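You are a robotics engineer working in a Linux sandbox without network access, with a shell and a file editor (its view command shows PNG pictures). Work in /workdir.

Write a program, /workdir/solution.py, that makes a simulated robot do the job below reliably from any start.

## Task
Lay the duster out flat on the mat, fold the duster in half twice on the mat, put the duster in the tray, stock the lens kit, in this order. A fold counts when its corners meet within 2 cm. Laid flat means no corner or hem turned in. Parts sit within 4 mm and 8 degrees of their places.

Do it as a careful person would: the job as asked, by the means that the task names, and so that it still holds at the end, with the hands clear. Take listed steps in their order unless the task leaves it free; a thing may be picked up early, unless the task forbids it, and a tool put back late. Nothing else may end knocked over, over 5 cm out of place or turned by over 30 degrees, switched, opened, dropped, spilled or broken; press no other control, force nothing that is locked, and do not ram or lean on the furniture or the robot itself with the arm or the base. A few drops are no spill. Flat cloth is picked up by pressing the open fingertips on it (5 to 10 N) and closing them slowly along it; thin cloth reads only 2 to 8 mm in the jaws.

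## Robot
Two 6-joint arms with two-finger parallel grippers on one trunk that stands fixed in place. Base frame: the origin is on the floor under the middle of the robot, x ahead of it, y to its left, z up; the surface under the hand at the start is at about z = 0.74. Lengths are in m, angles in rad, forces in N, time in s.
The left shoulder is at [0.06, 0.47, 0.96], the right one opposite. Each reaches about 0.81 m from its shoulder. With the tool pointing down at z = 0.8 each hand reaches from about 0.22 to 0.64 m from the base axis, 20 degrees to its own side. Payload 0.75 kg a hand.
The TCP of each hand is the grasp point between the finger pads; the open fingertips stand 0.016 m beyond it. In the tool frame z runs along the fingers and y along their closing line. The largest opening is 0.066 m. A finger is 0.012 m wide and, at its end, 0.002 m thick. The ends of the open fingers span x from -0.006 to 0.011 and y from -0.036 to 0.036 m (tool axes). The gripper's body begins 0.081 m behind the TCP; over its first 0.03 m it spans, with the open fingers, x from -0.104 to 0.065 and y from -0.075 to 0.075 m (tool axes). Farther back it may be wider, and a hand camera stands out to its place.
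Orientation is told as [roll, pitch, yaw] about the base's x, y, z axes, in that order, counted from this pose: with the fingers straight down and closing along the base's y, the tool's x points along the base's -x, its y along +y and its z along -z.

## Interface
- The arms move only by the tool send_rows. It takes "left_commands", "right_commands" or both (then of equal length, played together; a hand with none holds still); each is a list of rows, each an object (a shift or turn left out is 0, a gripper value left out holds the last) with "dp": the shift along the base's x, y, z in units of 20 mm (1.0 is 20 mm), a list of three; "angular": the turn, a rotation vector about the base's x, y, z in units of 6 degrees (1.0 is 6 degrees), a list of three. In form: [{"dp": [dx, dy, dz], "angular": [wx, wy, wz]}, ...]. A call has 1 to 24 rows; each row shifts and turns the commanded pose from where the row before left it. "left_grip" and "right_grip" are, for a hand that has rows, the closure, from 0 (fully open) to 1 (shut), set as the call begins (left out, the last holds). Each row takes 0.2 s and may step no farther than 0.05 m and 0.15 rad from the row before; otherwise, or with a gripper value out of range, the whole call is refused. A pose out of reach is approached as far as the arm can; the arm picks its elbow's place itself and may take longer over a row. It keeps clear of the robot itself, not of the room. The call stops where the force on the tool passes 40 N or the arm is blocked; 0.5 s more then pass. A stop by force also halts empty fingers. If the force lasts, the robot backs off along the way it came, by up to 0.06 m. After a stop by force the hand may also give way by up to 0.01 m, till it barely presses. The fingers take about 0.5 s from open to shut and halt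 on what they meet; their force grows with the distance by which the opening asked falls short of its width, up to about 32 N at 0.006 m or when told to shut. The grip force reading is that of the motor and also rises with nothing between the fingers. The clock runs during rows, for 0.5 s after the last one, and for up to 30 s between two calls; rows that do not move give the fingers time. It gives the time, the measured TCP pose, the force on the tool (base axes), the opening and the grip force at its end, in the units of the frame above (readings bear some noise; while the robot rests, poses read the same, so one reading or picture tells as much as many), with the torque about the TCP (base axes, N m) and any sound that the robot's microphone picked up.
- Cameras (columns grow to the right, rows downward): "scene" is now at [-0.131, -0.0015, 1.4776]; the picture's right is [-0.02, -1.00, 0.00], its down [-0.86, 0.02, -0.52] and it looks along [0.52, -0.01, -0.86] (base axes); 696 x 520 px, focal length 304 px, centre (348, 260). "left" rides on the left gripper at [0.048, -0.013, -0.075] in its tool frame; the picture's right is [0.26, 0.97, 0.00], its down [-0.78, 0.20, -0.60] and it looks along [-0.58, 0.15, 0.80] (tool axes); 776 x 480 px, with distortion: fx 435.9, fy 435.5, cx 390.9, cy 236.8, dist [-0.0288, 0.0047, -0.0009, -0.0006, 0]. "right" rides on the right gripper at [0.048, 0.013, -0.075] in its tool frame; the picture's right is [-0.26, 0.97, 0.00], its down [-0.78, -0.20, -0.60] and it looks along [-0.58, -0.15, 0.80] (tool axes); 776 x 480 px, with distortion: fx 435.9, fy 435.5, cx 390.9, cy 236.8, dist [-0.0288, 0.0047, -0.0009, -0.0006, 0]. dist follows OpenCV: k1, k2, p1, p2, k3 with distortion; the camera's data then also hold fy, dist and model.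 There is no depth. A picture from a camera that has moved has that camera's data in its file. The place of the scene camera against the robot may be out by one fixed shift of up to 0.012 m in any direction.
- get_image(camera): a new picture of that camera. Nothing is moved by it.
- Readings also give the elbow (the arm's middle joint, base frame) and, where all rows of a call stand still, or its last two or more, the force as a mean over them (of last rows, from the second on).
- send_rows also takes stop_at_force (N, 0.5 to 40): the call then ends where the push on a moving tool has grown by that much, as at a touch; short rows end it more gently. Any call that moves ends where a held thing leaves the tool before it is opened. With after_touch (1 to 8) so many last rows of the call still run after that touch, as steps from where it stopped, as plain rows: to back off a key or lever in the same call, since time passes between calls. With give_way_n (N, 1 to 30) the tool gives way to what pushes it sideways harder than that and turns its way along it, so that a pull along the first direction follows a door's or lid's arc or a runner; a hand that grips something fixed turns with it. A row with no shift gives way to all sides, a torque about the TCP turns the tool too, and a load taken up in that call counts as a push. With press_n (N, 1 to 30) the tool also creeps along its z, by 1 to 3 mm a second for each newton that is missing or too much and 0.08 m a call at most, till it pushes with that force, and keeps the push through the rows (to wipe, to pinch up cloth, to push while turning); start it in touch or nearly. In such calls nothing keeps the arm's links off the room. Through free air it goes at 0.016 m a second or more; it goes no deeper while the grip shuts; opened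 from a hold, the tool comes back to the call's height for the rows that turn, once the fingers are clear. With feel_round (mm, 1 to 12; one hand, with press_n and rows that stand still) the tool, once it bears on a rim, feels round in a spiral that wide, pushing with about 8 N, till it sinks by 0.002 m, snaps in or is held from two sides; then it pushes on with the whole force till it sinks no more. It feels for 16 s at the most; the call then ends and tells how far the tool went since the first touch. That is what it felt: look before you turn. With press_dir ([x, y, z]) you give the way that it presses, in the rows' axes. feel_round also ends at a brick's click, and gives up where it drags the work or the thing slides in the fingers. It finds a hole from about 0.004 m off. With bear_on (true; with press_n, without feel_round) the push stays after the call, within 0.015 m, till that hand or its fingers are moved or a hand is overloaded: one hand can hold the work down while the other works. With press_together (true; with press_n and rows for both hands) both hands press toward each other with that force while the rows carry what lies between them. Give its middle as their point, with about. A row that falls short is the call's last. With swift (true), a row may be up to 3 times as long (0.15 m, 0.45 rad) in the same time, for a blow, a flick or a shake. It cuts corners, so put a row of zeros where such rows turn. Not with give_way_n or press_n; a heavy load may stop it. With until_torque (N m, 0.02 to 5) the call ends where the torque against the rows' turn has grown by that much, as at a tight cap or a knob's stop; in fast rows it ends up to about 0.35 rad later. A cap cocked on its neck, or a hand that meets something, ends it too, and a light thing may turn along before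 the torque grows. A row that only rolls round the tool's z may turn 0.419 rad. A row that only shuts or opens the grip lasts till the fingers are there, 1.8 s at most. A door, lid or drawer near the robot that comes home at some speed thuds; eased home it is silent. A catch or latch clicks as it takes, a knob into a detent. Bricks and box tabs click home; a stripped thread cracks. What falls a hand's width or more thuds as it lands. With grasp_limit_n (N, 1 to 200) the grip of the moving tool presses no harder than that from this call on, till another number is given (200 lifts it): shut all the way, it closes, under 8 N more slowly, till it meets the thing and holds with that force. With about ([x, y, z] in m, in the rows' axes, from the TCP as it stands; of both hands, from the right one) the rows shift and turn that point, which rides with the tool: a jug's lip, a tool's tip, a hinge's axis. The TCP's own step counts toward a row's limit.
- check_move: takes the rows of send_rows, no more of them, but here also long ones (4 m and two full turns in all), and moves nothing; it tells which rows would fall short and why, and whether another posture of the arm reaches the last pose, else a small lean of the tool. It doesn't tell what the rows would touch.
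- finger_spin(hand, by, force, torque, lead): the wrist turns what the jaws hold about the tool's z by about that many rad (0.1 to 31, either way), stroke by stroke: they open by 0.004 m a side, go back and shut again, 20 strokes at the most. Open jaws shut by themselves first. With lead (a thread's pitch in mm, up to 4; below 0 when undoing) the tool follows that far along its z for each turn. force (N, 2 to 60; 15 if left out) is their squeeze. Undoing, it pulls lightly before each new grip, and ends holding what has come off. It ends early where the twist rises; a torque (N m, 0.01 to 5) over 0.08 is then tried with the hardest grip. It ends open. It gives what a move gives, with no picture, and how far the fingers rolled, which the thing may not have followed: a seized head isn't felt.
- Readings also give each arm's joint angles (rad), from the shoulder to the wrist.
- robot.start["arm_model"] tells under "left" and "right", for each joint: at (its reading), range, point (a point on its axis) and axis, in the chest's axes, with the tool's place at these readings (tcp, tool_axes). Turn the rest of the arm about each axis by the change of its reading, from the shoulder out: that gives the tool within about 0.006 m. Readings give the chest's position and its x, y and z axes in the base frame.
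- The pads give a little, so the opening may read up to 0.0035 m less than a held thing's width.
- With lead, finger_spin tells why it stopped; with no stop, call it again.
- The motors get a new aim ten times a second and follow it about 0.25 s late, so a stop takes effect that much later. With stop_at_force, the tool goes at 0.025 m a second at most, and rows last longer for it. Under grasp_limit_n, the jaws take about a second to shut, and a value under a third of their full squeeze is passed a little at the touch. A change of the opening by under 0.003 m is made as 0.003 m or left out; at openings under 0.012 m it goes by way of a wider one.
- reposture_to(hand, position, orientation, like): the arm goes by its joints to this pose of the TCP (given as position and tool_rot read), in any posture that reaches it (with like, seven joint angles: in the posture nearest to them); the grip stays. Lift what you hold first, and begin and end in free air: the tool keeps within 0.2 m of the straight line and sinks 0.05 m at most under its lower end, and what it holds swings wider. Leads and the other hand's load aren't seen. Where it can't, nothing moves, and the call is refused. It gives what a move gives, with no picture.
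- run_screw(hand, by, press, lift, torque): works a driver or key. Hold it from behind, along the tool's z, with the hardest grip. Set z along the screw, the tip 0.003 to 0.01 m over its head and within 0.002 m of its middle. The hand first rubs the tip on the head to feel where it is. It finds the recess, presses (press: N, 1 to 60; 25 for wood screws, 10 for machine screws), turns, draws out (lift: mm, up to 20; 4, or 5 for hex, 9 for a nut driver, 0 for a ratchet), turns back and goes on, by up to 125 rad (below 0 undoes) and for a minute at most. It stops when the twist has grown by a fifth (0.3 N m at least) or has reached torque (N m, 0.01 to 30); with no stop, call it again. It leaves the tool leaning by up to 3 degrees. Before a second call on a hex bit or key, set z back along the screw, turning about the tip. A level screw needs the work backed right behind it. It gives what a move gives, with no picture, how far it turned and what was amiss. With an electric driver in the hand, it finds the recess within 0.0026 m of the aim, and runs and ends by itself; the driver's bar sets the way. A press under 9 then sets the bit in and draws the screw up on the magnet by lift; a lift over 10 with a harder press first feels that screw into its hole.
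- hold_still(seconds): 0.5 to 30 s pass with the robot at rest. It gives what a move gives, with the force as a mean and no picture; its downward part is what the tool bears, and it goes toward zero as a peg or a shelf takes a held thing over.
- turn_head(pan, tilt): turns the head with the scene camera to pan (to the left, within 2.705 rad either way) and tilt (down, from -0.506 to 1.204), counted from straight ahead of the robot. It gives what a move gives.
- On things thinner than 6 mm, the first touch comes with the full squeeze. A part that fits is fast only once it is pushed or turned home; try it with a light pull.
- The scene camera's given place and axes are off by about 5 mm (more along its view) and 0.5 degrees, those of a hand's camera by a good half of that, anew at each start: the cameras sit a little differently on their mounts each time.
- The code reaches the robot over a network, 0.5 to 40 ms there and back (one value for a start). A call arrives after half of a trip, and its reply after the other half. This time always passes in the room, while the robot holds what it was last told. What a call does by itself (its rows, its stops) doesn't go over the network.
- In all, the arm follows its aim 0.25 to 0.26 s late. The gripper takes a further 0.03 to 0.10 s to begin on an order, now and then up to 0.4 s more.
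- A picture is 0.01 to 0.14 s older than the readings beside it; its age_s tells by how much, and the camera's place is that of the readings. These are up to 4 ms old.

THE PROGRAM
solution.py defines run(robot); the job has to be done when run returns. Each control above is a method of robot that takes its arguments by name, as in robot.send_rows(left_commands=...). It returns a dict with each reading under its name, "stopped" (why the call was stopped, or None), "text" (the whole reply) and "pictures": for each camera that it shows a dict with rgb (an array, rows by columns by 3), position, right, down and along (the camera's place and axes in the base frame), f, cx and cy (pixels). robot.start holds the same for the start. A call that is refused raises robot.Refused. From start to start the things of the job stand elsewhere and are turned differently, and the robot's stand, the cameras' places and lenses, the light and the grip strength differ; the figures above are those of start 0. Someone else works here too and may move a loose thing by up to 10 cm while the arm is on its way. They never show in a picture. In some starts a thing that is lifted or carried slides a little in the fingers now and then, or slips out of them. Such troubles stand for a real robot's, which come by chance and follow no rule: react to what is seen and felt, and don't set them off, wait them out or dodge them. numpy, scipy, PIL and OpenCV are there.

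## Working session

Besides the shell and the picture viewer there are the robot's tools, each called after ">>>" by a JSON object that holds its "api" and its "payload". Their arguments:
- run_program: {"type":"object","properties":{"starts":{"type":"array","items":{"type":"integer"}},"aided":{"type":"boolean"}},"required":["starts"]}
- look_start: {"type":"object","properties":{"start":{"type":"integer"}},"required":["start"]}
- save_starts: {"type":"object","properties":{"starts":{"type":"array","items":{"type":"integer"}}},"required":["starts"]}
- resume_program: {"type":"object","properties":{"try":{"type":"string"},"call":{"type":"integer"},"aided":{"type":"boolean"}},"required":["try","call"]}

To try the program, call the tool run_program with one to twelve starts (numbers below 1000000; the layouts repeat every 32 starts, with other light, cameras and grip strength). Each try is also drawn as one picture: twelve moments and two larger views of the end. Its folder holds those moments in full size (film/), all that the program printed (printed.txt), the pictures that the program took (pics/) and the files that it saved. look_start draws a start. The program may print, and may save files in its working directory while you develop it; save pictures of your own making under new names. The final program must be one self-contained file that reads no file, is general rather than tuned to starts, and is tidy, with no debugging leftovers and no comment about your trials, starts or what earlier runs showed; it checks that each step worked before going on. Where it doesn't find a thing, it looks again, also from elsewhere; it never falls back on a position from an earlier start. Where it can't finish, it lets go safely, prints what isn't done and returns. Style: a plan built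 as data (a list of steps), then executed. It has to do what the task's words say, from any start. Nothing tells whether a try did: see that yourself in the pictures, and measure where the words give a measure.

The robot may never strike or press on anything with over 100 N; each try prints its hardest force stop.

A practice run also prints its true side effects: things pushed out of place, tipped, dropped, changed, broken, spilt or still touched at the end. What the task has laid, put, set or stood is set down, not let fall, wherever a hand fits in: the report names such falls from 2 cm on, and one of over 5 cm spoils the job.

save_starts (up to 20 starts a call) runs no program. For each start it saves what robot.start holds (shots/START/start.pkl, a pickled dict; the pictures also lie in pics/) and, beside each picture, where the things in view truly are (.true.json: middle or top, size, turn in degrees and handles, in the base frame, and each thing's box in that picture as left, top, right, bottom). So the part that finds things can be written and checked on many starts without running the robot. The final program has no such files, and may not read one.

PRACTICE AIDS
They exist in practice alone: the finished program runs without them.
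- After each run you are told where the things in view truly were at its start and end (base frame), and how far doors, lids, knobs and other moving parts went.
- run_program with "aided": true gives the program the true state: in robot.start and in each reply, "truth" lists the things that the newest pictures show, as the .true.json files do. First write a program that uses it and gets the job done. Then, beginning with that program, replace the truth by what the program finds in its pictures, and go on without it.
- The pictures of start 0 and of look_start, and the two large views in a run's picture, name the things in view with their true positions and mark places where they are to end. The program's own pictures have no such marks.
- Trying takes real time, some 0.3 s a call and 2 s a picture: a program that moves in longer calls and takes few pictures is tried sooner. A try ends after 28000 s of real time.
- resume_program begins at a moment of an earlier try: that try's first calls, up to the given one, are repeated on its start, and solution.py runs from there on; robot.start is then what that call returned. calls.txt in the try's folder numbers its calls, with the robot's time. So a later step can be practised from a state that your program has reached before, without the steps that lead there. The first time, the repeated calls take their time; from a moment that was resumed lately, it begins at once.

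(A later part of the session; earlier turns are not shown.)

View /workdir/pics/a.png

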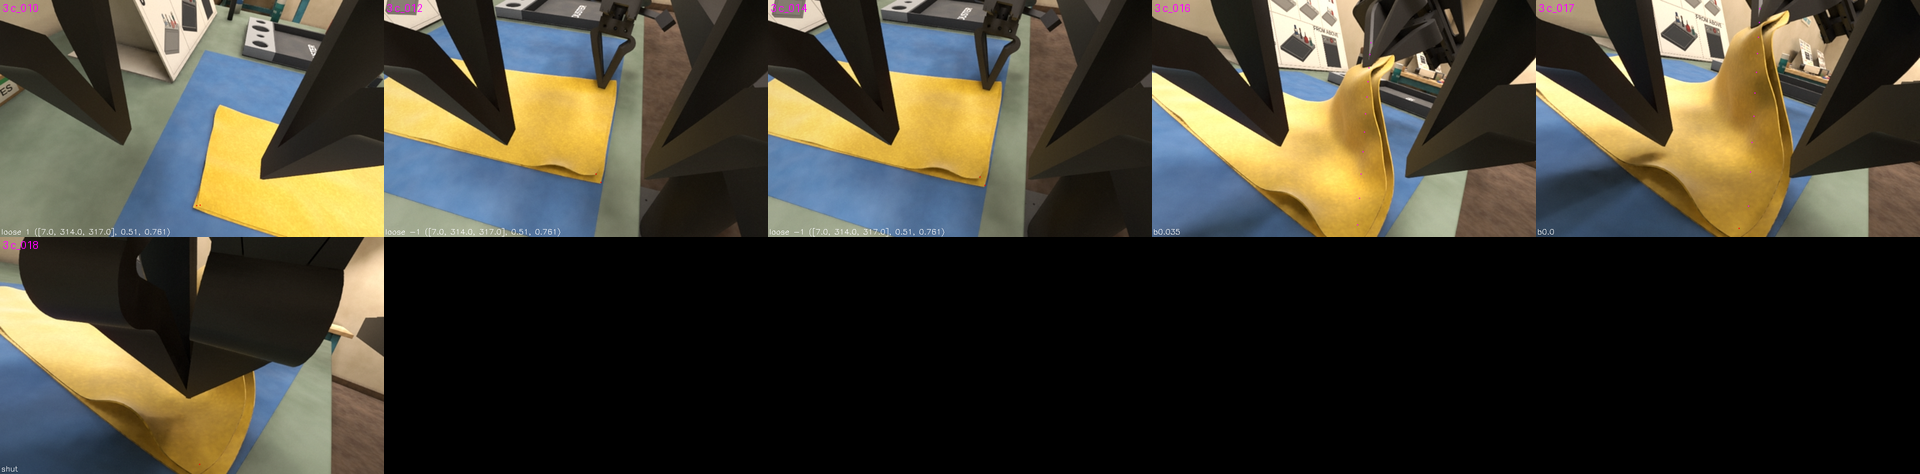

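```bash
cd /workdir; ls; ls src dev; wc -l src/*; cat build.sh; cat src/60_fold*
```

```text
__pycache__
build.sh
dev
pics
runs
shots
solution.py
src
start0
dev:
air.py
c.py
cal.py
cl.py
e1.py
e2.py
e3.py
e4.py
e5.py
e6.py
e7.py
e8.py
f1.py
f2.py
f3.py
f4.py
f5.py
g0.py
g0b.py
g1.py
g2.py
g3.py
g4.py
g5.py
g6.py
grid.py
grips.py
h1.py
hang.py
job1.py
k1.py
k2.py
l.sh
lays.py
le.py
lib0.py
lib1.py
lib2.py
lib3.py
m.py
mont.py
off.py
p1.py
pick.py
r.sh
seg.py
slide.py
sq.py
t1.py
tri.py
v1.py
vis1.py
w1.py
w10.py
w11.py
w12.py
w13.py
w14.py
w15.py
w16.py
w17.py
w18.py
w2.py
w3.py
w4.py
w5.py
w6.py
w7.py
w8.py
w9.py
x.sh
x1.py
x2.py
x3.py
x4.py
x5.py
x6.py
x7.py
xl.py
y0.py
y1.py
y2.py
y3.py
y4.py
y5.py
y6.py
y7.py
z1.py
z2.py
z3.py
z4.py
z5.py
z6.py
z7.py
z8.py

src:
05_dev.py
10_geometry.py
20_pictures.py
25_fitting.py
30_arms.py
40_pinch.py
50_spread.py
60_fold.py
75_kitsight.py
80_kit.py
85_tray.py
90_plan.py
    84 src/05_dev.py
   135 src/10_geometry.py
   161 src/20_pictures.py
    54 src/25_fitting.py
   201 src/30_arms.py
   279 src/40_pinch.py
   439 src/50_spread.py
   205 src/60_fold.py
   175 src/75_kitsight.py
   250 src/80_kit.py
    47 src/85_tray.py
    58 src/90_plan.py
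  2088 total
#!/bin/bash
# usage: build.sh [extra files] : development build
cd /workdir; cat src/05_dev.py src/[1-9]*.py "$@" > solution.py; echo; echo 'run = dev(run)' >> solution.py; python3 -m py_compile solution.py && echo built


# ---------------------------------------------------------------- folding

FOLD_OPENING, WIDE_OPENING = 0.046, 0.056


def look_closely(rig, points, wrists):
    """A picture from each hand of its point on the table."""
    rig.rise(points, 0.83)
    rig.move({hand: viewpoint(point, TABLE + 0.02, *wrists[hand]) for hand, point in points.items()},
             grip=dict.fromkeys(points, FULL_OPENING))
    rig.stay(points)
    return {hand: rig.look(hand) for hand in points}


def corner_in(view, point, outward):
    """The cloth's outermost place near a point."""
    chart = view.from_above(point - 0.02 * unit(outward), 0.04, 0.0005, TABLE + 0.002)
    places = chart.places(pixels_of(largest(opened(duster_mask(chart.rgb), 3))))
    if len(places) < 200:
        raise Failed("the duster is not where it was")
    corner = places[np.argsort(places @ outward)[-6:]].mean(0)
    save("p", chart.rgb, chart.pixels(np.array([point, corner])), f"{off_corner(corner)}"); log("CORNER", point, corner, ((corner - own()[off_corner(corner)[0], :2]) * 1000).round(1))  #D
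    return corner


def side_middles(rig, sheet, wrists):
    """The middles of the sheet's left and right side, each from its hand's close looks at the ends."""
    ends = {hand: [] for hand in HANDS}
    for picks in ({"left": 0, "right": 2}, {"left": 3, "right": 1}):
        views = look_closely(rig, {hand: sheet.corners[i] for hand, i in picks.items()}, wrists)
        for hand, i in picks.items():
            outward = sum(unit(sheet.corners[i] - sheet.corners[(i + step) % 4]) for step in (-1, 1))
            ends[hand].append(corner_in(views[hand], sheet.corners[i], outward))
    return {hand: np.mean(ends[hand], axis=0) for hand in HANDS}


def border_in(view, point, outward, z=TABLE + 0.001):
    """Where the cloth ends, on a line through a point near its border."""
    line = point + np.arange(-0.035, 0.035, 0.0003)[:, None] * outward
    cloth = sample(duster_mask(view.rgb), view.project(np.c_[line, np.full(len(line), z)]))
    ends = [i for i in np.flatnonzero(cloth[:-20]) if not cloth[i + 1:i + 21].any() and cloth[max(0, i - 20):i + 1].mean() > 0.5]
    if not ends:
        raise Failed("the duster's edge is not where it was")
    return min(line[ends], key=lambda end: norm(end - point))


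def heading_across(sheet):
    return heading(np.sum(sheet.corners * [[1], [-1], [-1], [1]], axis=0))


def side_spots(rig, sheet, wrists):
    """The places on the sheet's left and right border that lie halfway along them."""
    middles = side_middles(rig, sheet, wrists)
    views = look_closely(rig, middles, wrists)
    return {hand: border_in(views[hand], middles[hand], SIDE_OF[hand] * towards(heading_across(sheet))) for hand in HANDS}


def require_hold(rig, hands=HANDS):
    if not all(holding(rig, hand) for hand in hands):
        raise Failed("the duster slipped")


def wrist_at_right(point, along, least_tilt):
    """How the right hand reaches a border that runs square to along: its yaw and tilt, and the added depth."""
    reach = wrist_for("right", point, along, 25, least_tilt, margin=0.01)
    if reach is None:
        raise Failed("the duster is out of reach")
    log("WRIST", point, along, reach)  #D
    return reach[1:], 0.4 * FOLD_OPENING * abs(np.sin(np.radians(reach[1] - along)))


def crest_poses(right, along, width, z, wrists, lean=(0, 0)):
    """Poses with the fingertips on a level line that starts at the right hand; wrists are (turn, tilt) against it."""
    return {hand: leant(tips_at(right + width * towards(along) * (hand == "left"), z, along + wrists[hand][0],
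                                wrists[hand][1], along), np.array(lean)) for hand in HANDS}


def follow(rig, stations, **options):
    rig.move({hand: [station[hand] for station in stations] for hand in HANDS}, **options)
    require_hold(rig)


def trail_doubled(rig, width, end, wrists):
    """Lift the held crest till the cloth hangs free, turn it to run ahead, and trail it down to the right."""
    run = 0.175
    right, begun = rig.tips("right")[:2], heading(rig.tips("left") - rig.tips("right"))
    stations = [crest_poses(right + share * (end + [0, run] - right), (1 - share) * begun, width, 0.92, wrists)
                for share in np.linspace(0, 1, 7)]
    follow(rig, stations, step=0.025)
    rig.settle(stations[-1], 0.003)
    rig.look("scene"); log("R hung", own(), span(rig), width, [rig.pose(h)[3:].round() for h in HANDS])  #D
    course = [(1, 0.145, 0), (0.78, 0.118, 0.25), (0.52, 0.075, 0.6), (0.3, 0.035, 0.9), (0.14, 0.012, 1), (0, 0.01, 1)]
    stations = [crest_poses(end + [0, share * run], 0, width, TABLE + height, wrists, (0, 20 * lean))
                for share, height, lean in course]
    follow(rig, stations[:-1], step=0.015)
    for _ in range(2):
        follow(rig, stations[-1:], step=0.01)
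    rig.look("scene"); log("R down", _calls[0], own(), span(rig), rig.tips("left"), rig.tips("right"), [rig.pose(h)[3:].round() for h in HANDS])  #D


def fold_once(rig, mat):
    """Lift the duster by its middle and lay it down doubled. The right hand keeps the near end of the crease."""
    sheet = sheet_seen(rig, mat, "before")
    log("R flat", own())  #D
    along = heading_across(sheet)
    right, deeper = wrist_at_right(sheet.corners[1:3].mean(0) + 0.015 * towards(along), along, 11)
    wrists, inward = {"left": (along, 10), "right": right}, {"left": -towards(along), "right": towards(along)}
    borders = side_spots(rig, sheet, wrists)
    slack = np.clip(SIDE - norm(borders["left"] - borders["right"]) - 0.004, 0, 0.012)
    log("SLACK", slack, norm(borders["left"] - borders["right"]), borders)  #D
    borders["right"] += deeper * inward["right"]
    waiting = HANDS
    for depth, opening in [(0.011, FOLD_OPENING), (0.012, FOLD_OPENING + 0.004), (0.015, WIDE_OPENING)]:
        touch_down(rig, {hand: borders[hand] + depth * inward[hand] for hand in waiting}, wrists, opening,
                   dict.fromkeys(HANDS, (0.003, 0.0014)))
        waiting = shut_on(rig, waiting)
        if not waiting:
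            break
    require_hold(rig)
    end = np.array([max(0.285, mat[0] - MAT_HALF[0] - 0.005) + 0.011 + deeper, max(0.09, mat[1] - MAT_HALF[1] + 0.03)])
    trail_doubled(rig, span(rig) + 0.002 + slack, end, {"left": (0, 10), "right": (right[0] - along, 5)})
    rig.stay(LEFT, grip={"left": 0.02})
    rig.shift({"left": np.array([0, -0.02, 0.012])}, step=0.01)
    rig.shift({"left": np.array([0, -0.01, 0.03])}, step=0.01, grip={"left": FULL_OPENING})


def loose_corner(rig, end):
    """Where the left hand sees the doubled duster's loose corners, at its far (1) or near (-1) end."""
    guess = rig.tips("right")[:2] + [0.147 + end * SIDE / 2, 0.14]
    view = look_closely(rig, {"left": guess}, {"left": (-90, 10)})["left"]
    im = view.rgb.copy(); _dots(view, own(), im, (255, 0, 0)); save("c", im, text=f"loose {end} {gaps()}"); dump("loose", (view.rgb, view.position, view.axes, view.lens, view.distortion, guess, end, own()))  #D
    return corner_in(view, guess, np.array([end, 1.0]))


def lies_doubled(rig, mat):
    corners = [loose_corner(rig, end) for end in (1, -1)]
    log("R doubled", _calls[0], own(), gaps(), corners, rig.tips("right"))  #D
    return holding(rig, "right")


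def between_tips(point, yaw, tilt, lean, back=0.0):
    """The pose with the middle of the fingertips that far short of a point."""
    wrist = np.r_[yaw, tilt * towards(lean)]
    return np.r_[point - (FINGERTIP + back) * tool_axes(*wrist)[:, 2], wrist]


RAMP = dict(slope=42, head=-52, s=0.040, bite=0.014, inside=0.008, wrist=(-66, 35, -74))


def take_loose_corners(rig, corner):
    """Stand the near edge up by the crease, and take both layers by their faces, close to their corners."""
    length = (corner - rig.tips("right")[:2])[1]
    slope, ahead = np.radians(RAMP["slope"]), towards(RAMP["head"])
    edge, into = np.r_[np.cos(slope) * ahead, np.sin(slope)], np.r_[np.sin(slope) * ahead, -np.cos(slope)]
    foot = at(corner, TABLE + 0.002)
    top = between_tips(foot + (length - 0.003) * edge + 0.011 * into, -30, 45, 88)
    halfway = (top + rig.pose("right")) / 2 + [-0.012, -0.012, 0.006, 0, 0, 0]
    rig.move({"right": [halfway, top]}, step=0.012)
    rig.settle({"right": top}, 0.003)
    spot = foot + RAMP["s"] * edge + RAMP["bite"] * into + RAMP["inside"] * at(towards(RAMP["head"] + 90), 0)
    rig.move({"left": between_tips(spot, *RAMP["wrist"], 0.055)}, exact=True, grip={"left": 0.06})
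    for back in (0.035, 0.0):
        rig.settle({"left": between_tips(spot, *RAMP["wrist"], back)}, 0.002, exact=True)
        cp(rig, "left", f"b{back}", np.linspace(foot, foot + length * edge, 12)); log("R at", _calls[0], rig.tips("left"), spot, rig.tips("right"), own())  #D
    rig.stay(LEFT, grip={"left": 0}, grasp_limit_n=30)
    rig.stay(LEFT, grip={"left": 0}, grasp_limit_n=200)
    cp(rig, "left", "shut"); log("R shut", _calls[0], rig.width("left"), rig.width("right"), own(), span(rig))  #D
    require_hold(rig)


def fold_twice(rig, mat):
    """Take the near end of the doubled duster, draw the far end into reach, and lay the one on the other."""
    corner = loose_corner(rig, -1)
    y = rig.tips("right")[1]
    take_loose_corners(rig, corner)
    width = span(rig)
    far = max(0.47, mat[0] - MAT_HALF[0] + 0.168)

    def station(right, along, height, left_wrist, right_wrist):
        places = {"left": right + width * towards(along), "right": right}
        return {hand: between_tips(at(places[hand], TABLE + height), yaw + along - 90, tilt, lean + along - 90)
                for hand, (yaw, tilt, lean) in zip(HANDS, (left_wrist, right_wrist))}

    follow(rig, [station(np.array([x, y]), 90, height, (-85, 22, -80), (-30, 42, 88)) for x, height in [(0.33, 0.11), (far - 0.23, 0.14)]], step=0.02, exact=True)
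    sv(rig, "back"); log("R back", _calls[0], own(), [rig.tips(h) for h in HANDS])  #D
    stations = [station(np.array([far - 0.16, y]), 90, 0.125, (-88, 20, -85), (-70, 42, 80)), station(np.array([far - 0.065, y]), 90, 0.06, (-90, 15, -90), (-105, 42, 75))]
    follow(rig, stations, step=0.02, exact=True)
    for h in HANDS: cp(rig, h, f"{h} over")  #D
    c = own(); c = c[c[:, 2] < 0.75]; log("R over", _calls[0], own(), [rig.tips(h) for h in HANDS])
    end = c[np.argsort(c[:, 0])[-2:]].mean(0)[:2] - [0.016, corner[1] - y]
    follow(rig, [station(end - [0.015, 0], 90, 0.03, (-90, 15, -95), (-120, 42, 72)), station(end, 90, 0.012, (-90, 15, -95), (-125, 42, 72))], step=0.01, exact=True)
    rig.settle(station(end, 90, 0.012, (-90, 15, -95), (-125, 42, 72)), 0.002, exact=True)
    for h in HANDS: cp(rig, h, f"{h} down")  #D
    log("R down", _calls[0], own(), [rig.tips(h) for h in HANDS])  #D
    rig.stay(HANDS, grip=dict.fromkeys(HANDS, 0.02))
    rig.shift(dict.fromkeys(HANDS, np.array([0.008, 0, 0.025])), step=0.008)
    rig.shift(dict.fromkeys(HANDS, 0.05 * UP))
    for h in HANDS: cp(rig, h, f"{h} end")  #D
    log("R end", _calls[0], own(), gaps())  #D


def lies_quartered(rig, mat):
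    return has_shape(sheet_seen(rig, mat, "quartered?"), mat, SIDE / 2, SIDE / 2, 0.022)
```

```bash
cd /workdir; cat src/05_dev.py src/10_geometry* src/30_arms*
```

```text
import time, pickle, traceback
import numpy as np, cv2
_T0=time.time(); _log=open('log.txt','w'); _N=[0]; TRUTH={}; _calls=[0]; MAXCALLS=[150]
def _f(x):
    if isinstance(x,np.ndarray): return np.round(x,3).tolist()
    if isinstance(x,(float,np.floating)): return round(float(x),4)
    if isinstance(x,(list,tuple)): return [_f(y) for y in x]
    if isinstance(x,dict): return {k:_f(y) for k,y in x.items()}
    return x
def log(*a): print(*[_f(x) for x in a],file=_log,flush=True)
def show(rig,hands):
    L=rig.state
    log('  >',_calls[0],L['time'],*[f"{h[0]} {_f(rig.pose(h)[:3])} {rig.pose(h)[3:].round().astype(int).tolist()} F{L[h+'_contact_force']} w{L[h+'_width']}/{L[h+'_grip_force']}" for h in hands],(L['stopped'] or '')[:100],'SHORT '+L['text'][L['text'].find('short by')-90:][:160].replace('\n',' ') if 'short by' in L['text'] else '')
def save(name,rgb,marks=(),text='',scale=1):
    im=cv2.resize(np.ascontiguousarray(rgb),None,fx=scale,fy=scale,interpolation=cv2.INTER_CUBIC)
    for i,m in enumerate(marks):
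        if np.abs(m).max()<1e4: cv2.drawMarker(im,tuple(int(round((v+0.5)*scale)) for v in m),[(255,0,255),(0,255,0),(255,0,0),(0,255,255)][i%4],0,9,1)
    if im.shape[:2]==(480,776): im=np.ascontiguousarray(im[::-1,::-1])
    cv2.putText(im,text,(2,im.shape[0]-6),0,0.5,(255,255,255))
    _N[0]+=1; cv2.imwrite(f'{name}_{_N[0]:03d}.png',im[...,::-1]); log('  pic',f'{name}_{_N[0]:03d}',text,'rt',round(time.time()-_T0))
def dump(name,obj): pickle.dump(obj,open(f'{name}_{_N[0]:03d}_{_calls[0]}.pkl','wb'))
class Spy:
    def __init__(s,r): s._r=r; s.start=r.start; s.Refused=r.Refused; s._t(r.start)
    def _t(s,o):
        for t in o.get('truth') or []: TRUTH[t['name']+('2' if t['name']=='tray' and 'top' in t else '')]=t
    def __getattr__(s,k):
        def f(**kw):
            _calls[0]+=1; assert _calls[0]<MAXCALLS[0],'too many calls'; o=getattr(s._r,k)(**kw); s._t(o); return o
        return f
def dev(fn):
    def run(robot):
        try: fn(Spy(robot))
        except Exception: log(traceback.format_exc()); print('EXC')
    return run
def own(): return np.array(TRUTH['duster']['own_corners']) if 'duster' in TRUTH else np.zeros((0,3))
def off_corner(p):
    c=own()
    if not len(c): return None
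    d=np.linalg.norm(c[:,:len(p)]-p,axis=1); return (int(d.argmin()),round(d.min()*1000))
def hp(rig,h,text=''):
    v=rig.look(h); p,a=rig.tool(h); w=rig.width(h)/2; im=v.rgb.copy()
    for c in own(): cv2.drawMarker(im,tuple(int(x) for x in np.clip(v.project(c),-999,999)),(255,0,0),0,9,1)
    save('h',np.ascontiguousarray(im[::-1,::-1][130:480,160:620]),text=f"{h[0]} {text} w{rig.width(h)*1000:.1f} {off_corner(rig.tips(h))}")
def vp(view,chart,text,marks=()):
    im=chart.rgb.copy(); t=TRUTH.get('duster')
    for i,c in enumerate(own()): cv2.circle(im,tuple(int(round(x)) for x in chart.pixels(view.on_plane(view.project(c)))),2,(255,0,0),-1)
    log('TOP',text,t and (t['own_corners'],t['lies_open'],t['top_z']))
    save('v',im,[chart.pixels(m) for m in marks],f"{text} {t and t['lies_open']}")
def _dots(v,pts,im,col):
    for q in v.project(np.array(pts)): cv2.circle(im,tuple(np.clip(q,-999,1999).round().astype(int).tolist()),1,col,-1)
def kp(v,p,foot,axis,text):
    im=(255*(v.rgb/255.)**0.7).astype(np.uint8); front,side,d,h=[a[0] for a in facing(v,foot[None],axis[None])]
    z,r,sl,_=p.slices(0.004).T; g=np.arccos(np.clip((r+sl*(h-z))/d,-1,1))
    pts=[foot+zz*axis+rr*(np.cos(a)*front+np.sin(a)*side) for sg in (1,-1) for zz,rr,a in zip(z,r,sg*g)]
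    pts+=[foot+zz*axis+rr*(np.cos(a)*front+np.sin(a)*side) for zz,rr in [(0,p.radius)]+[(b[0],b[2]) for b in p.bands] for a in np.linspace(-1.1,1.1,7)]
    _dots(v,pts,im,(0,255,0)); save('k',im,text=text); log('KP',p.name,text)
def kr(v,rack,text):
    im=v.rgb.copy(); _dots(v,placed(rack_edges(0),rack)[0],im,(255,0,255)); save('k',im,text=text); log('KR',rack,text)
def true_gap(p):
    if p.name not in TRUTH or 'tray' not in TRUTH: return None
    tr=TRUTH['tray']; yaw=tr['yaw']+90; r0=np.r_[np.array(tr['centre'][:2])+0.108*towards(yaw),RACK_TOP,yaw]; t=TRUTH[p.name]
    return ((hole_of(p,r0)-np.r_[t['centre'][:2],t['foot_top_z'][0]])*1000).round(),t['tilt']
def sv(rig,t=''): save('s',rig.look('scene').rgb[120:400,200:580],scale=1.5,text=t)
def spread_of():
    c=own()
    if not len(c): return None
    return (np.linalg.norm(c[:,None,:2]-c[:,:2],axis=2).max()*1000).round(), ((c-[*c[0,:2],TABLE])*1000).round().astype(int).tolist()
def gaps():
    c=own()
    if not len(c): return None
    d=np.linalg.norm(c[:,None,:2]-c[:,:2],axis=2); return (np.sort(d,axis=1)[:,1:].max(0)*1000).round().tolist(), TRUTH['duster']['lies_open'], TRUTH['duster']['top_z']
def sv2(rig,t=''): save('s',rig.look('scene').rgb[0:360,170:530],text=t)
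def closeups(rig,mat):
    sh=sheet_seen(rig,mat,'pre'); c=sh.corners[0]; out=[]
    for yaw,tilt in [(-90,35),(-135,35)]:
        if wrist_for('left',c,yaw,0,tilt) is None and yaw==-135: tilt=15
        v=look_closely(rig,{'left':c},{'left':(yaw,tilt)})['left']; out.append((v.rgb,v.position,v.axes,v.lens,v.distortion))
        im=v.rgb.copy(); _dots(v,own(),im,(255,0,0)); save('c',im,text=f'{yaw} {gaps()}')
    dump('close',(out,own(),sh.corners))
def cp(rig,h,text,pts=()):
    v=rig.look(h); im=v.rgb.copy()
    if len(own()): _dots(v,own(),im,(255,0,0))
    if len(pts): _dots(v,pts,im,(255,0,255))
    save('c',im,text=text); dump('cp',(v.rgb,v.position,v.axes,v.lens,v.distortion,text,rig.tips('left'),rig.tips('right'),own())); return v
"""Spread the duster, fold it twice, lay it in the tray and stock the lens kit.

Lengths are in metres, angles in degrees, places in the base frame.  A hand's
pose is (x, y, z, yaw, lean_x, lean_y): the jaws close at right angles to the
heading yaw, and the fingers lean from straight down towards (lean_x, lean_y).
"""
from dataclasses import dataclass
from functools import partial
from itertools import permutations

import cv2
import numpy as np
from numpy.linalg import norm
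from scipy.ndimage import gaussian_filter1d, minimum_filter1d
from scipy.optimize import least_squares
from scipy.spatial.transform import Rotation

HANDS, LEFT, RIGHT = ("left", "right"), ("left",), ("right",)
SIDE_OF = {"left": 1, "right": -1}
SHOULDER = {"left": np.array([0.06, 0.47, 0.96]), "right": np.array([0.06, -0.47, 0.96])}
UPPER_ARM, FOREARM, WRIST_TO_TCP = 0.3059, 0.3, 0.2
FINGERTIP, FULL_OPENING = 0.016, 0.066
PARKED = {"left": (0.25, 0.45, 1.05, -10, 10, 0), "right": (0.25, -0.33, 1.05, 30, 9, 5)}
POSE_SCALE = np.array([1, 1, 1, 0.002, 0.002, 0.002])
UP = np.array([0.0, 0.0, 1.0])
FINGERS_DOWN = np.diag([-1.0, 1.0, -1.0])

TABLE = 0.741
MAT_HALF = np.array([0.19, 0.20])
SIDE = 0.316


class Failed(Exception):
    """A step could not be done."""


# ---------------------------------------------------------------- geometry

def unit(v):
    return np.asarray(v, float) / norm(v)


def heading(v):
    return np.degrees(np.arctan2(v[1], v[0]))


def towards(angle):
    return np.array([np.cos(np.radians(angle)), np.sin(np.radians(angle))])


def wrap(angle):
    return (angle + 180) % 360 - 180


def at(p, z):
    return np.array([p[0], p[1], z], float)


def bearing(hand, p):
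    return heading((p[0] - SHOULDER[hand][0], p[1] - SHOULDER[hand][1]))


def turn(rotvec):
    return Rotation.from_rotvec(rotvec).as_matrix()


def turn_between(a, b):
    return Rotation.from_matrix(b @ a.T).as_rotvec()


def leaning(lean_x, lean_y):
    return turn(np.radians([lean_y, -lean_x, 0]))


def tool_axes(yaw, lean_x, lean_y):
    return leaning(lean_x, lean_y) @ turn(UP * np.radians(yaw)) @ FINGERS_DOWN


def lowest_edge(axes):
    """Where the fingertips first meet the table, from the TCP."""
    return axes @ [np.interp(-axes[2, 0], [-0.15, 0.15], [-0.003, 0.0075]), 0, FINGERTIP]


def tips_at(p, z, yaw, tilt=0, lean=None):
    """The pose with the fingertips over p at height z, tilted towards the heading lean (or yaw)."""
    wrist = np.r_[yaw, tilt * towards(yaw if lean is None else lean)]
    return np.r_[at(p, z) - lowest_edge(tool_axes(*wrist)), wrist]


def posture(hand, p, axes):
    """Joint angles (rad) for a pose, and the tool's twist per radian of each joint."""
    shoulder, along = SHOULDER[hand], axes[:, 2]
    wrist = p - WRIST_TO_TCP * along
    span = wrist - shoulder
    length = np.clip(norm(span), 0.05, UPPER_ARM + FOREARM - 1e-4)
    outward = unit(at(span, 0))
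    sideways = np.cross(UP, outward)
    lean = np.arctan2(span @ outward, span[2]) - np.arccos(
        (UPPER_ARM ** 2 + length ** 2 - FOREARM ** 2) / (2 * UPPER_ARM * length))
    bend = np.arccos((length ** 2 - UPPER_ARM ** 2 - FOREARM ** 2) / (2 * UPPER_ARM * FOREARM))
    elbow = shoulder + UPPER_ARM * (outward * np.sin(lean) + UP * np.cos(lean))
    forearm = outward * np.sin(lean + bend) + UP * np.cos(lean + bend)
    hinge = unit(np.cross(forearm, along) + 1e-9)
    angles = np.array([
        np.arctan2(span[1], span[0]), lean, bend,
        np.arctan2(sideways @ along, np.cross(sideways, forearm) @ along),
        np.arccos(np.clip(forearm @ along, -1, 1)),
        np.arctan2(np.cross(hinge, axes[:, 1]) @ along, hinge @ axes[:, 1])])
    about = np.array([UP, sideways, sideways, forearm, hinge, along])
    levers = p - np.array([shoulder, shoulder, elbow, wrist, wrist, wrist])
    return angles, np.c_[about, np.cross(about, levers)].T


def reachable(hand, pose, least_bend=0.4):
    """Whether a pose keeps clear of joint limits, full stretch and a straight wrist."""
    angles, _ = posture(hand, np.asarray(pose[:3], float), tool_axes(*pose[3:]))
    roll = 2.7 if pose[2] > 0.9 else 1.5
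    return bool(np.all(angles > [-1.7, -1.5, least_bend, -roll, 0.22, -2.85])
                and np.all(angles < [1.7, 1.37, 2.45, roll, 2.05, 2.85]))


def leant(pose, lean):
    """The pose with that much more lean, turned about the fingertips."""
    wrist = pose[3:] + np.r_[0, lean]
    return np.r_[pose[:3] + FINGERTIP * (tool_axes(*pose[3:]) - tool_axes(*wrist))[:, 2], wrist]


def within_reach(hand, pose):
    """The pose with the least added lean at which it is reachable; high up, with room to spare."""
    outward = towards(bearing(hand, pose))
    for least_bend in (np.interp(pose[2], [0.83, 0.95], [0.4, 0.75]), 0.55, 0.4, 0.25):
        for extra in sorted(range(-40, 82, 2), key=abs):
            if reachable(hand, leant(pose, extra * outward), least_bend):
                return leant(pose, extra * outward)
    return pose


# ---------------------------------------------------------------- the robot

class Rig:
    """Moves the arms and takes pictures, correcting both by what calibrate found."""

    def __init__(self, robot):
        self.robot, self.state = robot, robot.start
        self.errors = {camera: np.zeros(9) for camera in ("scene", *HANDS)}
        self.random = np.random.default_rng(0)
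        self.backdrop = None
        self.trail = dict.fromkeys(HANDS, 1)  # 1 where held cloth leaves the jaws towards the heading yaw, else -1

    def reading(self, hand):
        axes = Rotation.from_euler("xyz", self.state[hand + "_tool_rot"]).as_matrix() @ FINGERS_DOWN
        return np.array(self.state[hand + "_position"]), axes

    def corrected(self, hand, p, axes, sign=1):
        twist = sign * posture(hand, p, axes)[1] @ self.errors[hand][:6]
        return p + twist[3:], turn(twist[:3]) @ axes

    def tool(self, hand):
        return self.corrected(hand, *self.reading(hand))

    def tips(self, hand):
        p, axes = self.tool(hand)
        return p + FINGERTIP * axes[:, 2]

    def pose(self, hand):
        p, axes = self.tool(hand)
        lean = np.degrees(np.arccos(np.clip(-axes[2, 2], -1, 1))) * towards(heading(axes[:, 2]))
        yaw, ahead = heading((leaning(*lean).T @ axes)[:, 1]) - 90, bearing(hand, p)
        return np.r_[p, ahead + wrap(yaw - ahead), lean]

    def width(self, hand):
        return self.state[hand + "_width"]

    def force(self, hand):
        return np.array(self.state[hand + "_contact_force"])

    def shot(self, camera):
        """An uncorrected view, and a function that corrects it for given errors."""
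        view = View.of(self.robot.get_image(camera=camera)["pictures"][camera])
        if camera == "scene":
            return view, lambda errors: view.moved(errors[:6], view.position)
        p, axes = self.reading(camera)
        twists = posture(camera, p, axes)[1]
        return view, lambda errors: view.moved(
            twists @ errors[:6] + np.r_[0, 0, 0, axes @ errors[6:]], p)

    def look(self, camera):
        return self.shot(camera)[1](self.errors[camera])

    def send(self, rows, grip=None, **options):
        """Play rows of (shift, turn) for each hand; grip gives openings. True if all were played."""
        for hand, opening in (grip or {}).items():
            options[hand + "_grip"] = 1 - opening / FULL_OPENING
        for first in range(0, max(map(len, rows.values())), 24):
            commands = {hand + "_commands": [{"dp": list(shift / 0.02), "angular": list(np.degrees(spin) / 6)}
                                             for shift, spin in steps[first:first + 24]]
                        for hand, steps in rows.items()}
            self.state = self.robot.send_rows(**commands, **options)
            show(self, rows)  #D
            if self.state["stopped"] or "short by" in self.state["text"]:
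                return False
        return True

    def shift(self, shifts, step=0.02, rows=1, **options):
        rows = max(rows, *(int(np.ceil(norm(shift) / step)) for shift in shifts.values()))
        return self.send({hand: [(np.asarray(shift, float) / rows, np.zeros(3))] * rows
                          for hand, shift in shifts.items()}, **options)

    def stay(self, hands, rows=1, **options):
        return self.shift({hand: np.zeros(3) for hand in hands}, rows=rows, **options)

    def rows_through(self, paths):
        rows = {}
        for hand, poses in paths.items():
            stations = [self.reading(hand)] + [self.corrected(hand, pose[:3], tool_axes(*pose[3:]), -1) for pose in poses]
            rows[hand] = [(b[0] - a[0], turn_between(a[1], b[1])) for a, b in zip(stations, stations[1:])]
        split = {hand: [] for hand in rows}
        for together in zip(*rows.values()):
            parts = 1 + int(max(max(norm(shift) / 0.049, norm(spin) / 0.145) for shift, spin in together))
            for hand, (shift, spin) in zip(rows, together):
                split[hand] += [(shift / parts, spin / parts)] * parts
        return split

    def move(self, paths, step=0.04, exact=False, **options):
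        """Take each hand through its poses (one, or as many as the other's), leaning it where reach needs that."""
        paths = {hand: np.vstack([self.pose(hand), path]) for hand, path in paths.items()}
        for hand, path in paths.items():
            ahead = np.full(len(path), path[1, 3]) if exact else bearing(hand, path.T)
            path[:, 3] = ahead + wrap(path[:, 3] - ahead)
        dense = {hand: [] for hand in paths}
        for leg in range(1, max(map(len, paths.values()))):
            count = 1 + int(max(max(norm(change[:3]) / step, norm(change[3:]) / 6)
                                for change in (path[leg] - path[leg - 1] for path in paths.values())))
            for hand, path in paths.items():
                dense[hand] += [pose if exact else within_reach(hand, pose)
                                for pose in np.linspace(*path[leg - 1:leg + 1], count + 1)[1:]]
        for _ in range(5):
            if self.send(self.rows_through(dense), **options):
                return True
            done = np.argmin(sum(norm((np.array(poses) - self.pose(hand)) * POSE_SCALE, axis=1)
                                 for hand, poses in dense.items()))
            dense = {hand: poses[done + 2:] for hand, poses in dense.items()}
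            if "left the tool" not in (self.state["stopped"] or "left the tool") or not any(dense.values()):
                break
        return False

    def settle(self, poses, within=0.0015, exact=False, **options):
        """Repeat a short move till the soft joints have really got there, or what lies below holds the hand up."""
        poses = {hand: np.array(pose if exact else within_reach(hand, pose)) for hand, pose in poses.items()}
        for attempt in range(4):
            for hand, pose in poses.items():
                if attempt and self.force(hand)[2] > 12:
                    pose[2] = max(pose[2], self.pose(hand)[2])
            misses = [self.pose(hand) - pose for hand, pose in poses.items()]
            if all(norm(miss[:3]) < within and norm(miss[3:]) < 500 * within for miss in misses):
                break
            self.move(poses, step=0.02, exact=exact, **options)

    def miss(self, hand, pose):
        """The turn and the shift that would take a hand to a pose."""
        p, axes = self.tool(hand)
        return np.r_[turn_between(axes, tool_axes(*pose[3:])), pose[:3] - p]

    def swoop(self, fixes, drop, deeper=0.0, **options):
        """Back off with every joint and come straight down again, moved by a fix, so that the joints stick as before."""
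        rows = {}
        for hand, fix in fixes.items():
            twists = posture(hand, *self.reading(hand))[1]
            rates = np.linalg.solve(twists, np.r_[0, 0, 0, UP])
            way = np.where(np.abs(rates) > 0.5, np.sign(rates), [-1, 1, 1, 1, 1, 1])
            up = np.r_[0, 0, 0, UP] * drop
            aside = twists @ (way * np.radians([1.2, 0.8, 0.8, 3, 3, 3]))
            aside[5] = 0.006
            steps = [up, aside] + [(fix - aside) / 2] * 2 + [-up / 3] * round(3 + 3 * deeper / drop)
            rows[hand] = [(step[3:], step[:3]) for step in steps]
        return self.send(rows, **options)

    def rise(self, hands, z):
        self.shift({hand: UP * max(0.0, z - self.pose(hand)[2]) for hand in hands}, step=0.03)

    def park(self, hands=HANDS):
        away = [hand for hand in hands if norm(self.pose(hand)[:3] - PARKED[hand][:3]) > 0.04]
        if away:
            self.move({hand: [np.r_[self.pose(hand)[:2], max(self.pose(hand)[2], 0.93), self.pose(hand)[3:]],
                              PARKED[hand]] for hand in away})

    def calibrate(self, shots, mat):
        """Refine the errors of joints and cameras, and the mat's place, by views of the mat's border."""
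        joints = np.r_[np.radians([0.5, 0.5, 0.5, 2, 2, 3]), [0.0005] * 3]
        spread = np.r_[np.radians([0.5] * 3), [0.01] * 6, joints, joints]
        cameras = ("scene", *HANDS)
        known = np.array([self.errors[camera] for camera in cameras])
        seen = [(cameras.index(camera), correct, mat_border(view.rgb)) for camera, view, correct in shots]

        def misfit(x):
            errors = known + (x[2:] * spread).reshape(3, 9)
            return np.concatenate([off_border(correct(errors[i]), pixels, mat + x[:2] / 100) * 0.2
                                   for i, correct, pixels in seen if len(pixels) > 20] + [x[2:] * 0.5])

        x = least_squares(misfit, np.zeros(29), loss="soft_l1", f_scale=0.5).x
        self.errors = dict(zip(cameras, known + (x[2:] * spread).reshape(3, 9)))
        log("calibrated", mat + x[:2] / 100, [(c, np.degrees(e[:6]).round(2).tolist(), (e[6:] * 1000).round(1).tolist()) if c != "scene" else (np.degrees(e[:3]).round(2).tolist(), (e[3:6] * 1000).round(1).tolist()) for c, e in self.errors.items()], "rms px", np.sqrt(np.mean(misfit(x)[:-27] ** 2)) * 5, [len(s[2]) for s in seen])  #D
        return mat + x[:2] / 100


SURVEY = [
    {"left": (-0.08, 0.17, 0.97, -55, 0, 0), "right": (-0.17, -0.24, 0.97, 50, 6, 8)},
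    {"left": (0.02, 0.20, 0.88, -115, 0, 0), "right": (-0.13, -0.20, 0.88, 5, 20, 2)},
    {"left": (0.0, 0.07, 0.88, 15, 10, 3), "right": (-0.15, -0.22, 0.88, 95, 0, 15)},
]


def survey(rig):
    """Find the mat, and calibrate the arms and cameras on it. Returns its centre."""
    rig.move({hand: PARKED[hand] for hand in HANDS}, grip=dict.fromkeys(HANDS, FULL_OPENING))
    for pan, tilt in [(0.22, 0.9), (0.0, 1.0), (0.45, 0.9)]:
        rig.state = rig.robot.turn_head(pan=pan, tilt=tilt)
        shots = [("scene", *rig.shot("scene"))]
        table = shots[0][1].from_above([0.5, 0.2], 0.45, 0.002)
        places = table.places(pixels_of(mat_mask(table.rgb)))
        if len(places) and np.all(np.abs(np.ptp(places, axis=0) - 2 * MAT_HALF) < 0.06):
            break
    else:
        raise Failed("the mat was not found")
    mat, rig.backdrop = (places.min(0) + places.max(0)) / 2, shots[0][1].rgb
    fingers = {hand: [] for hand in HANDS}
    for poses in SURVEY:
        rig.move({hand: np.add(pose, [*mat, 0, 0, 0, 0]) for hand, pose in poses.items()})
        rig.stay(HANDS)
        for hand in HANDS:
            shots.append((hand, *rig.shot(hand)))
            fingers[hand].append(shots[-1][1].in_frame(*rig.reading(hand)))
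    for hand in HANDS:
        rig.errors[hand][6:] = camera_offset(fingers[hand])
    log("OFFSETS", [rig.errors[hand][6:] * 1000 for hand in HANDS])  #D
    return rig.calibrate(shots, mat)
```

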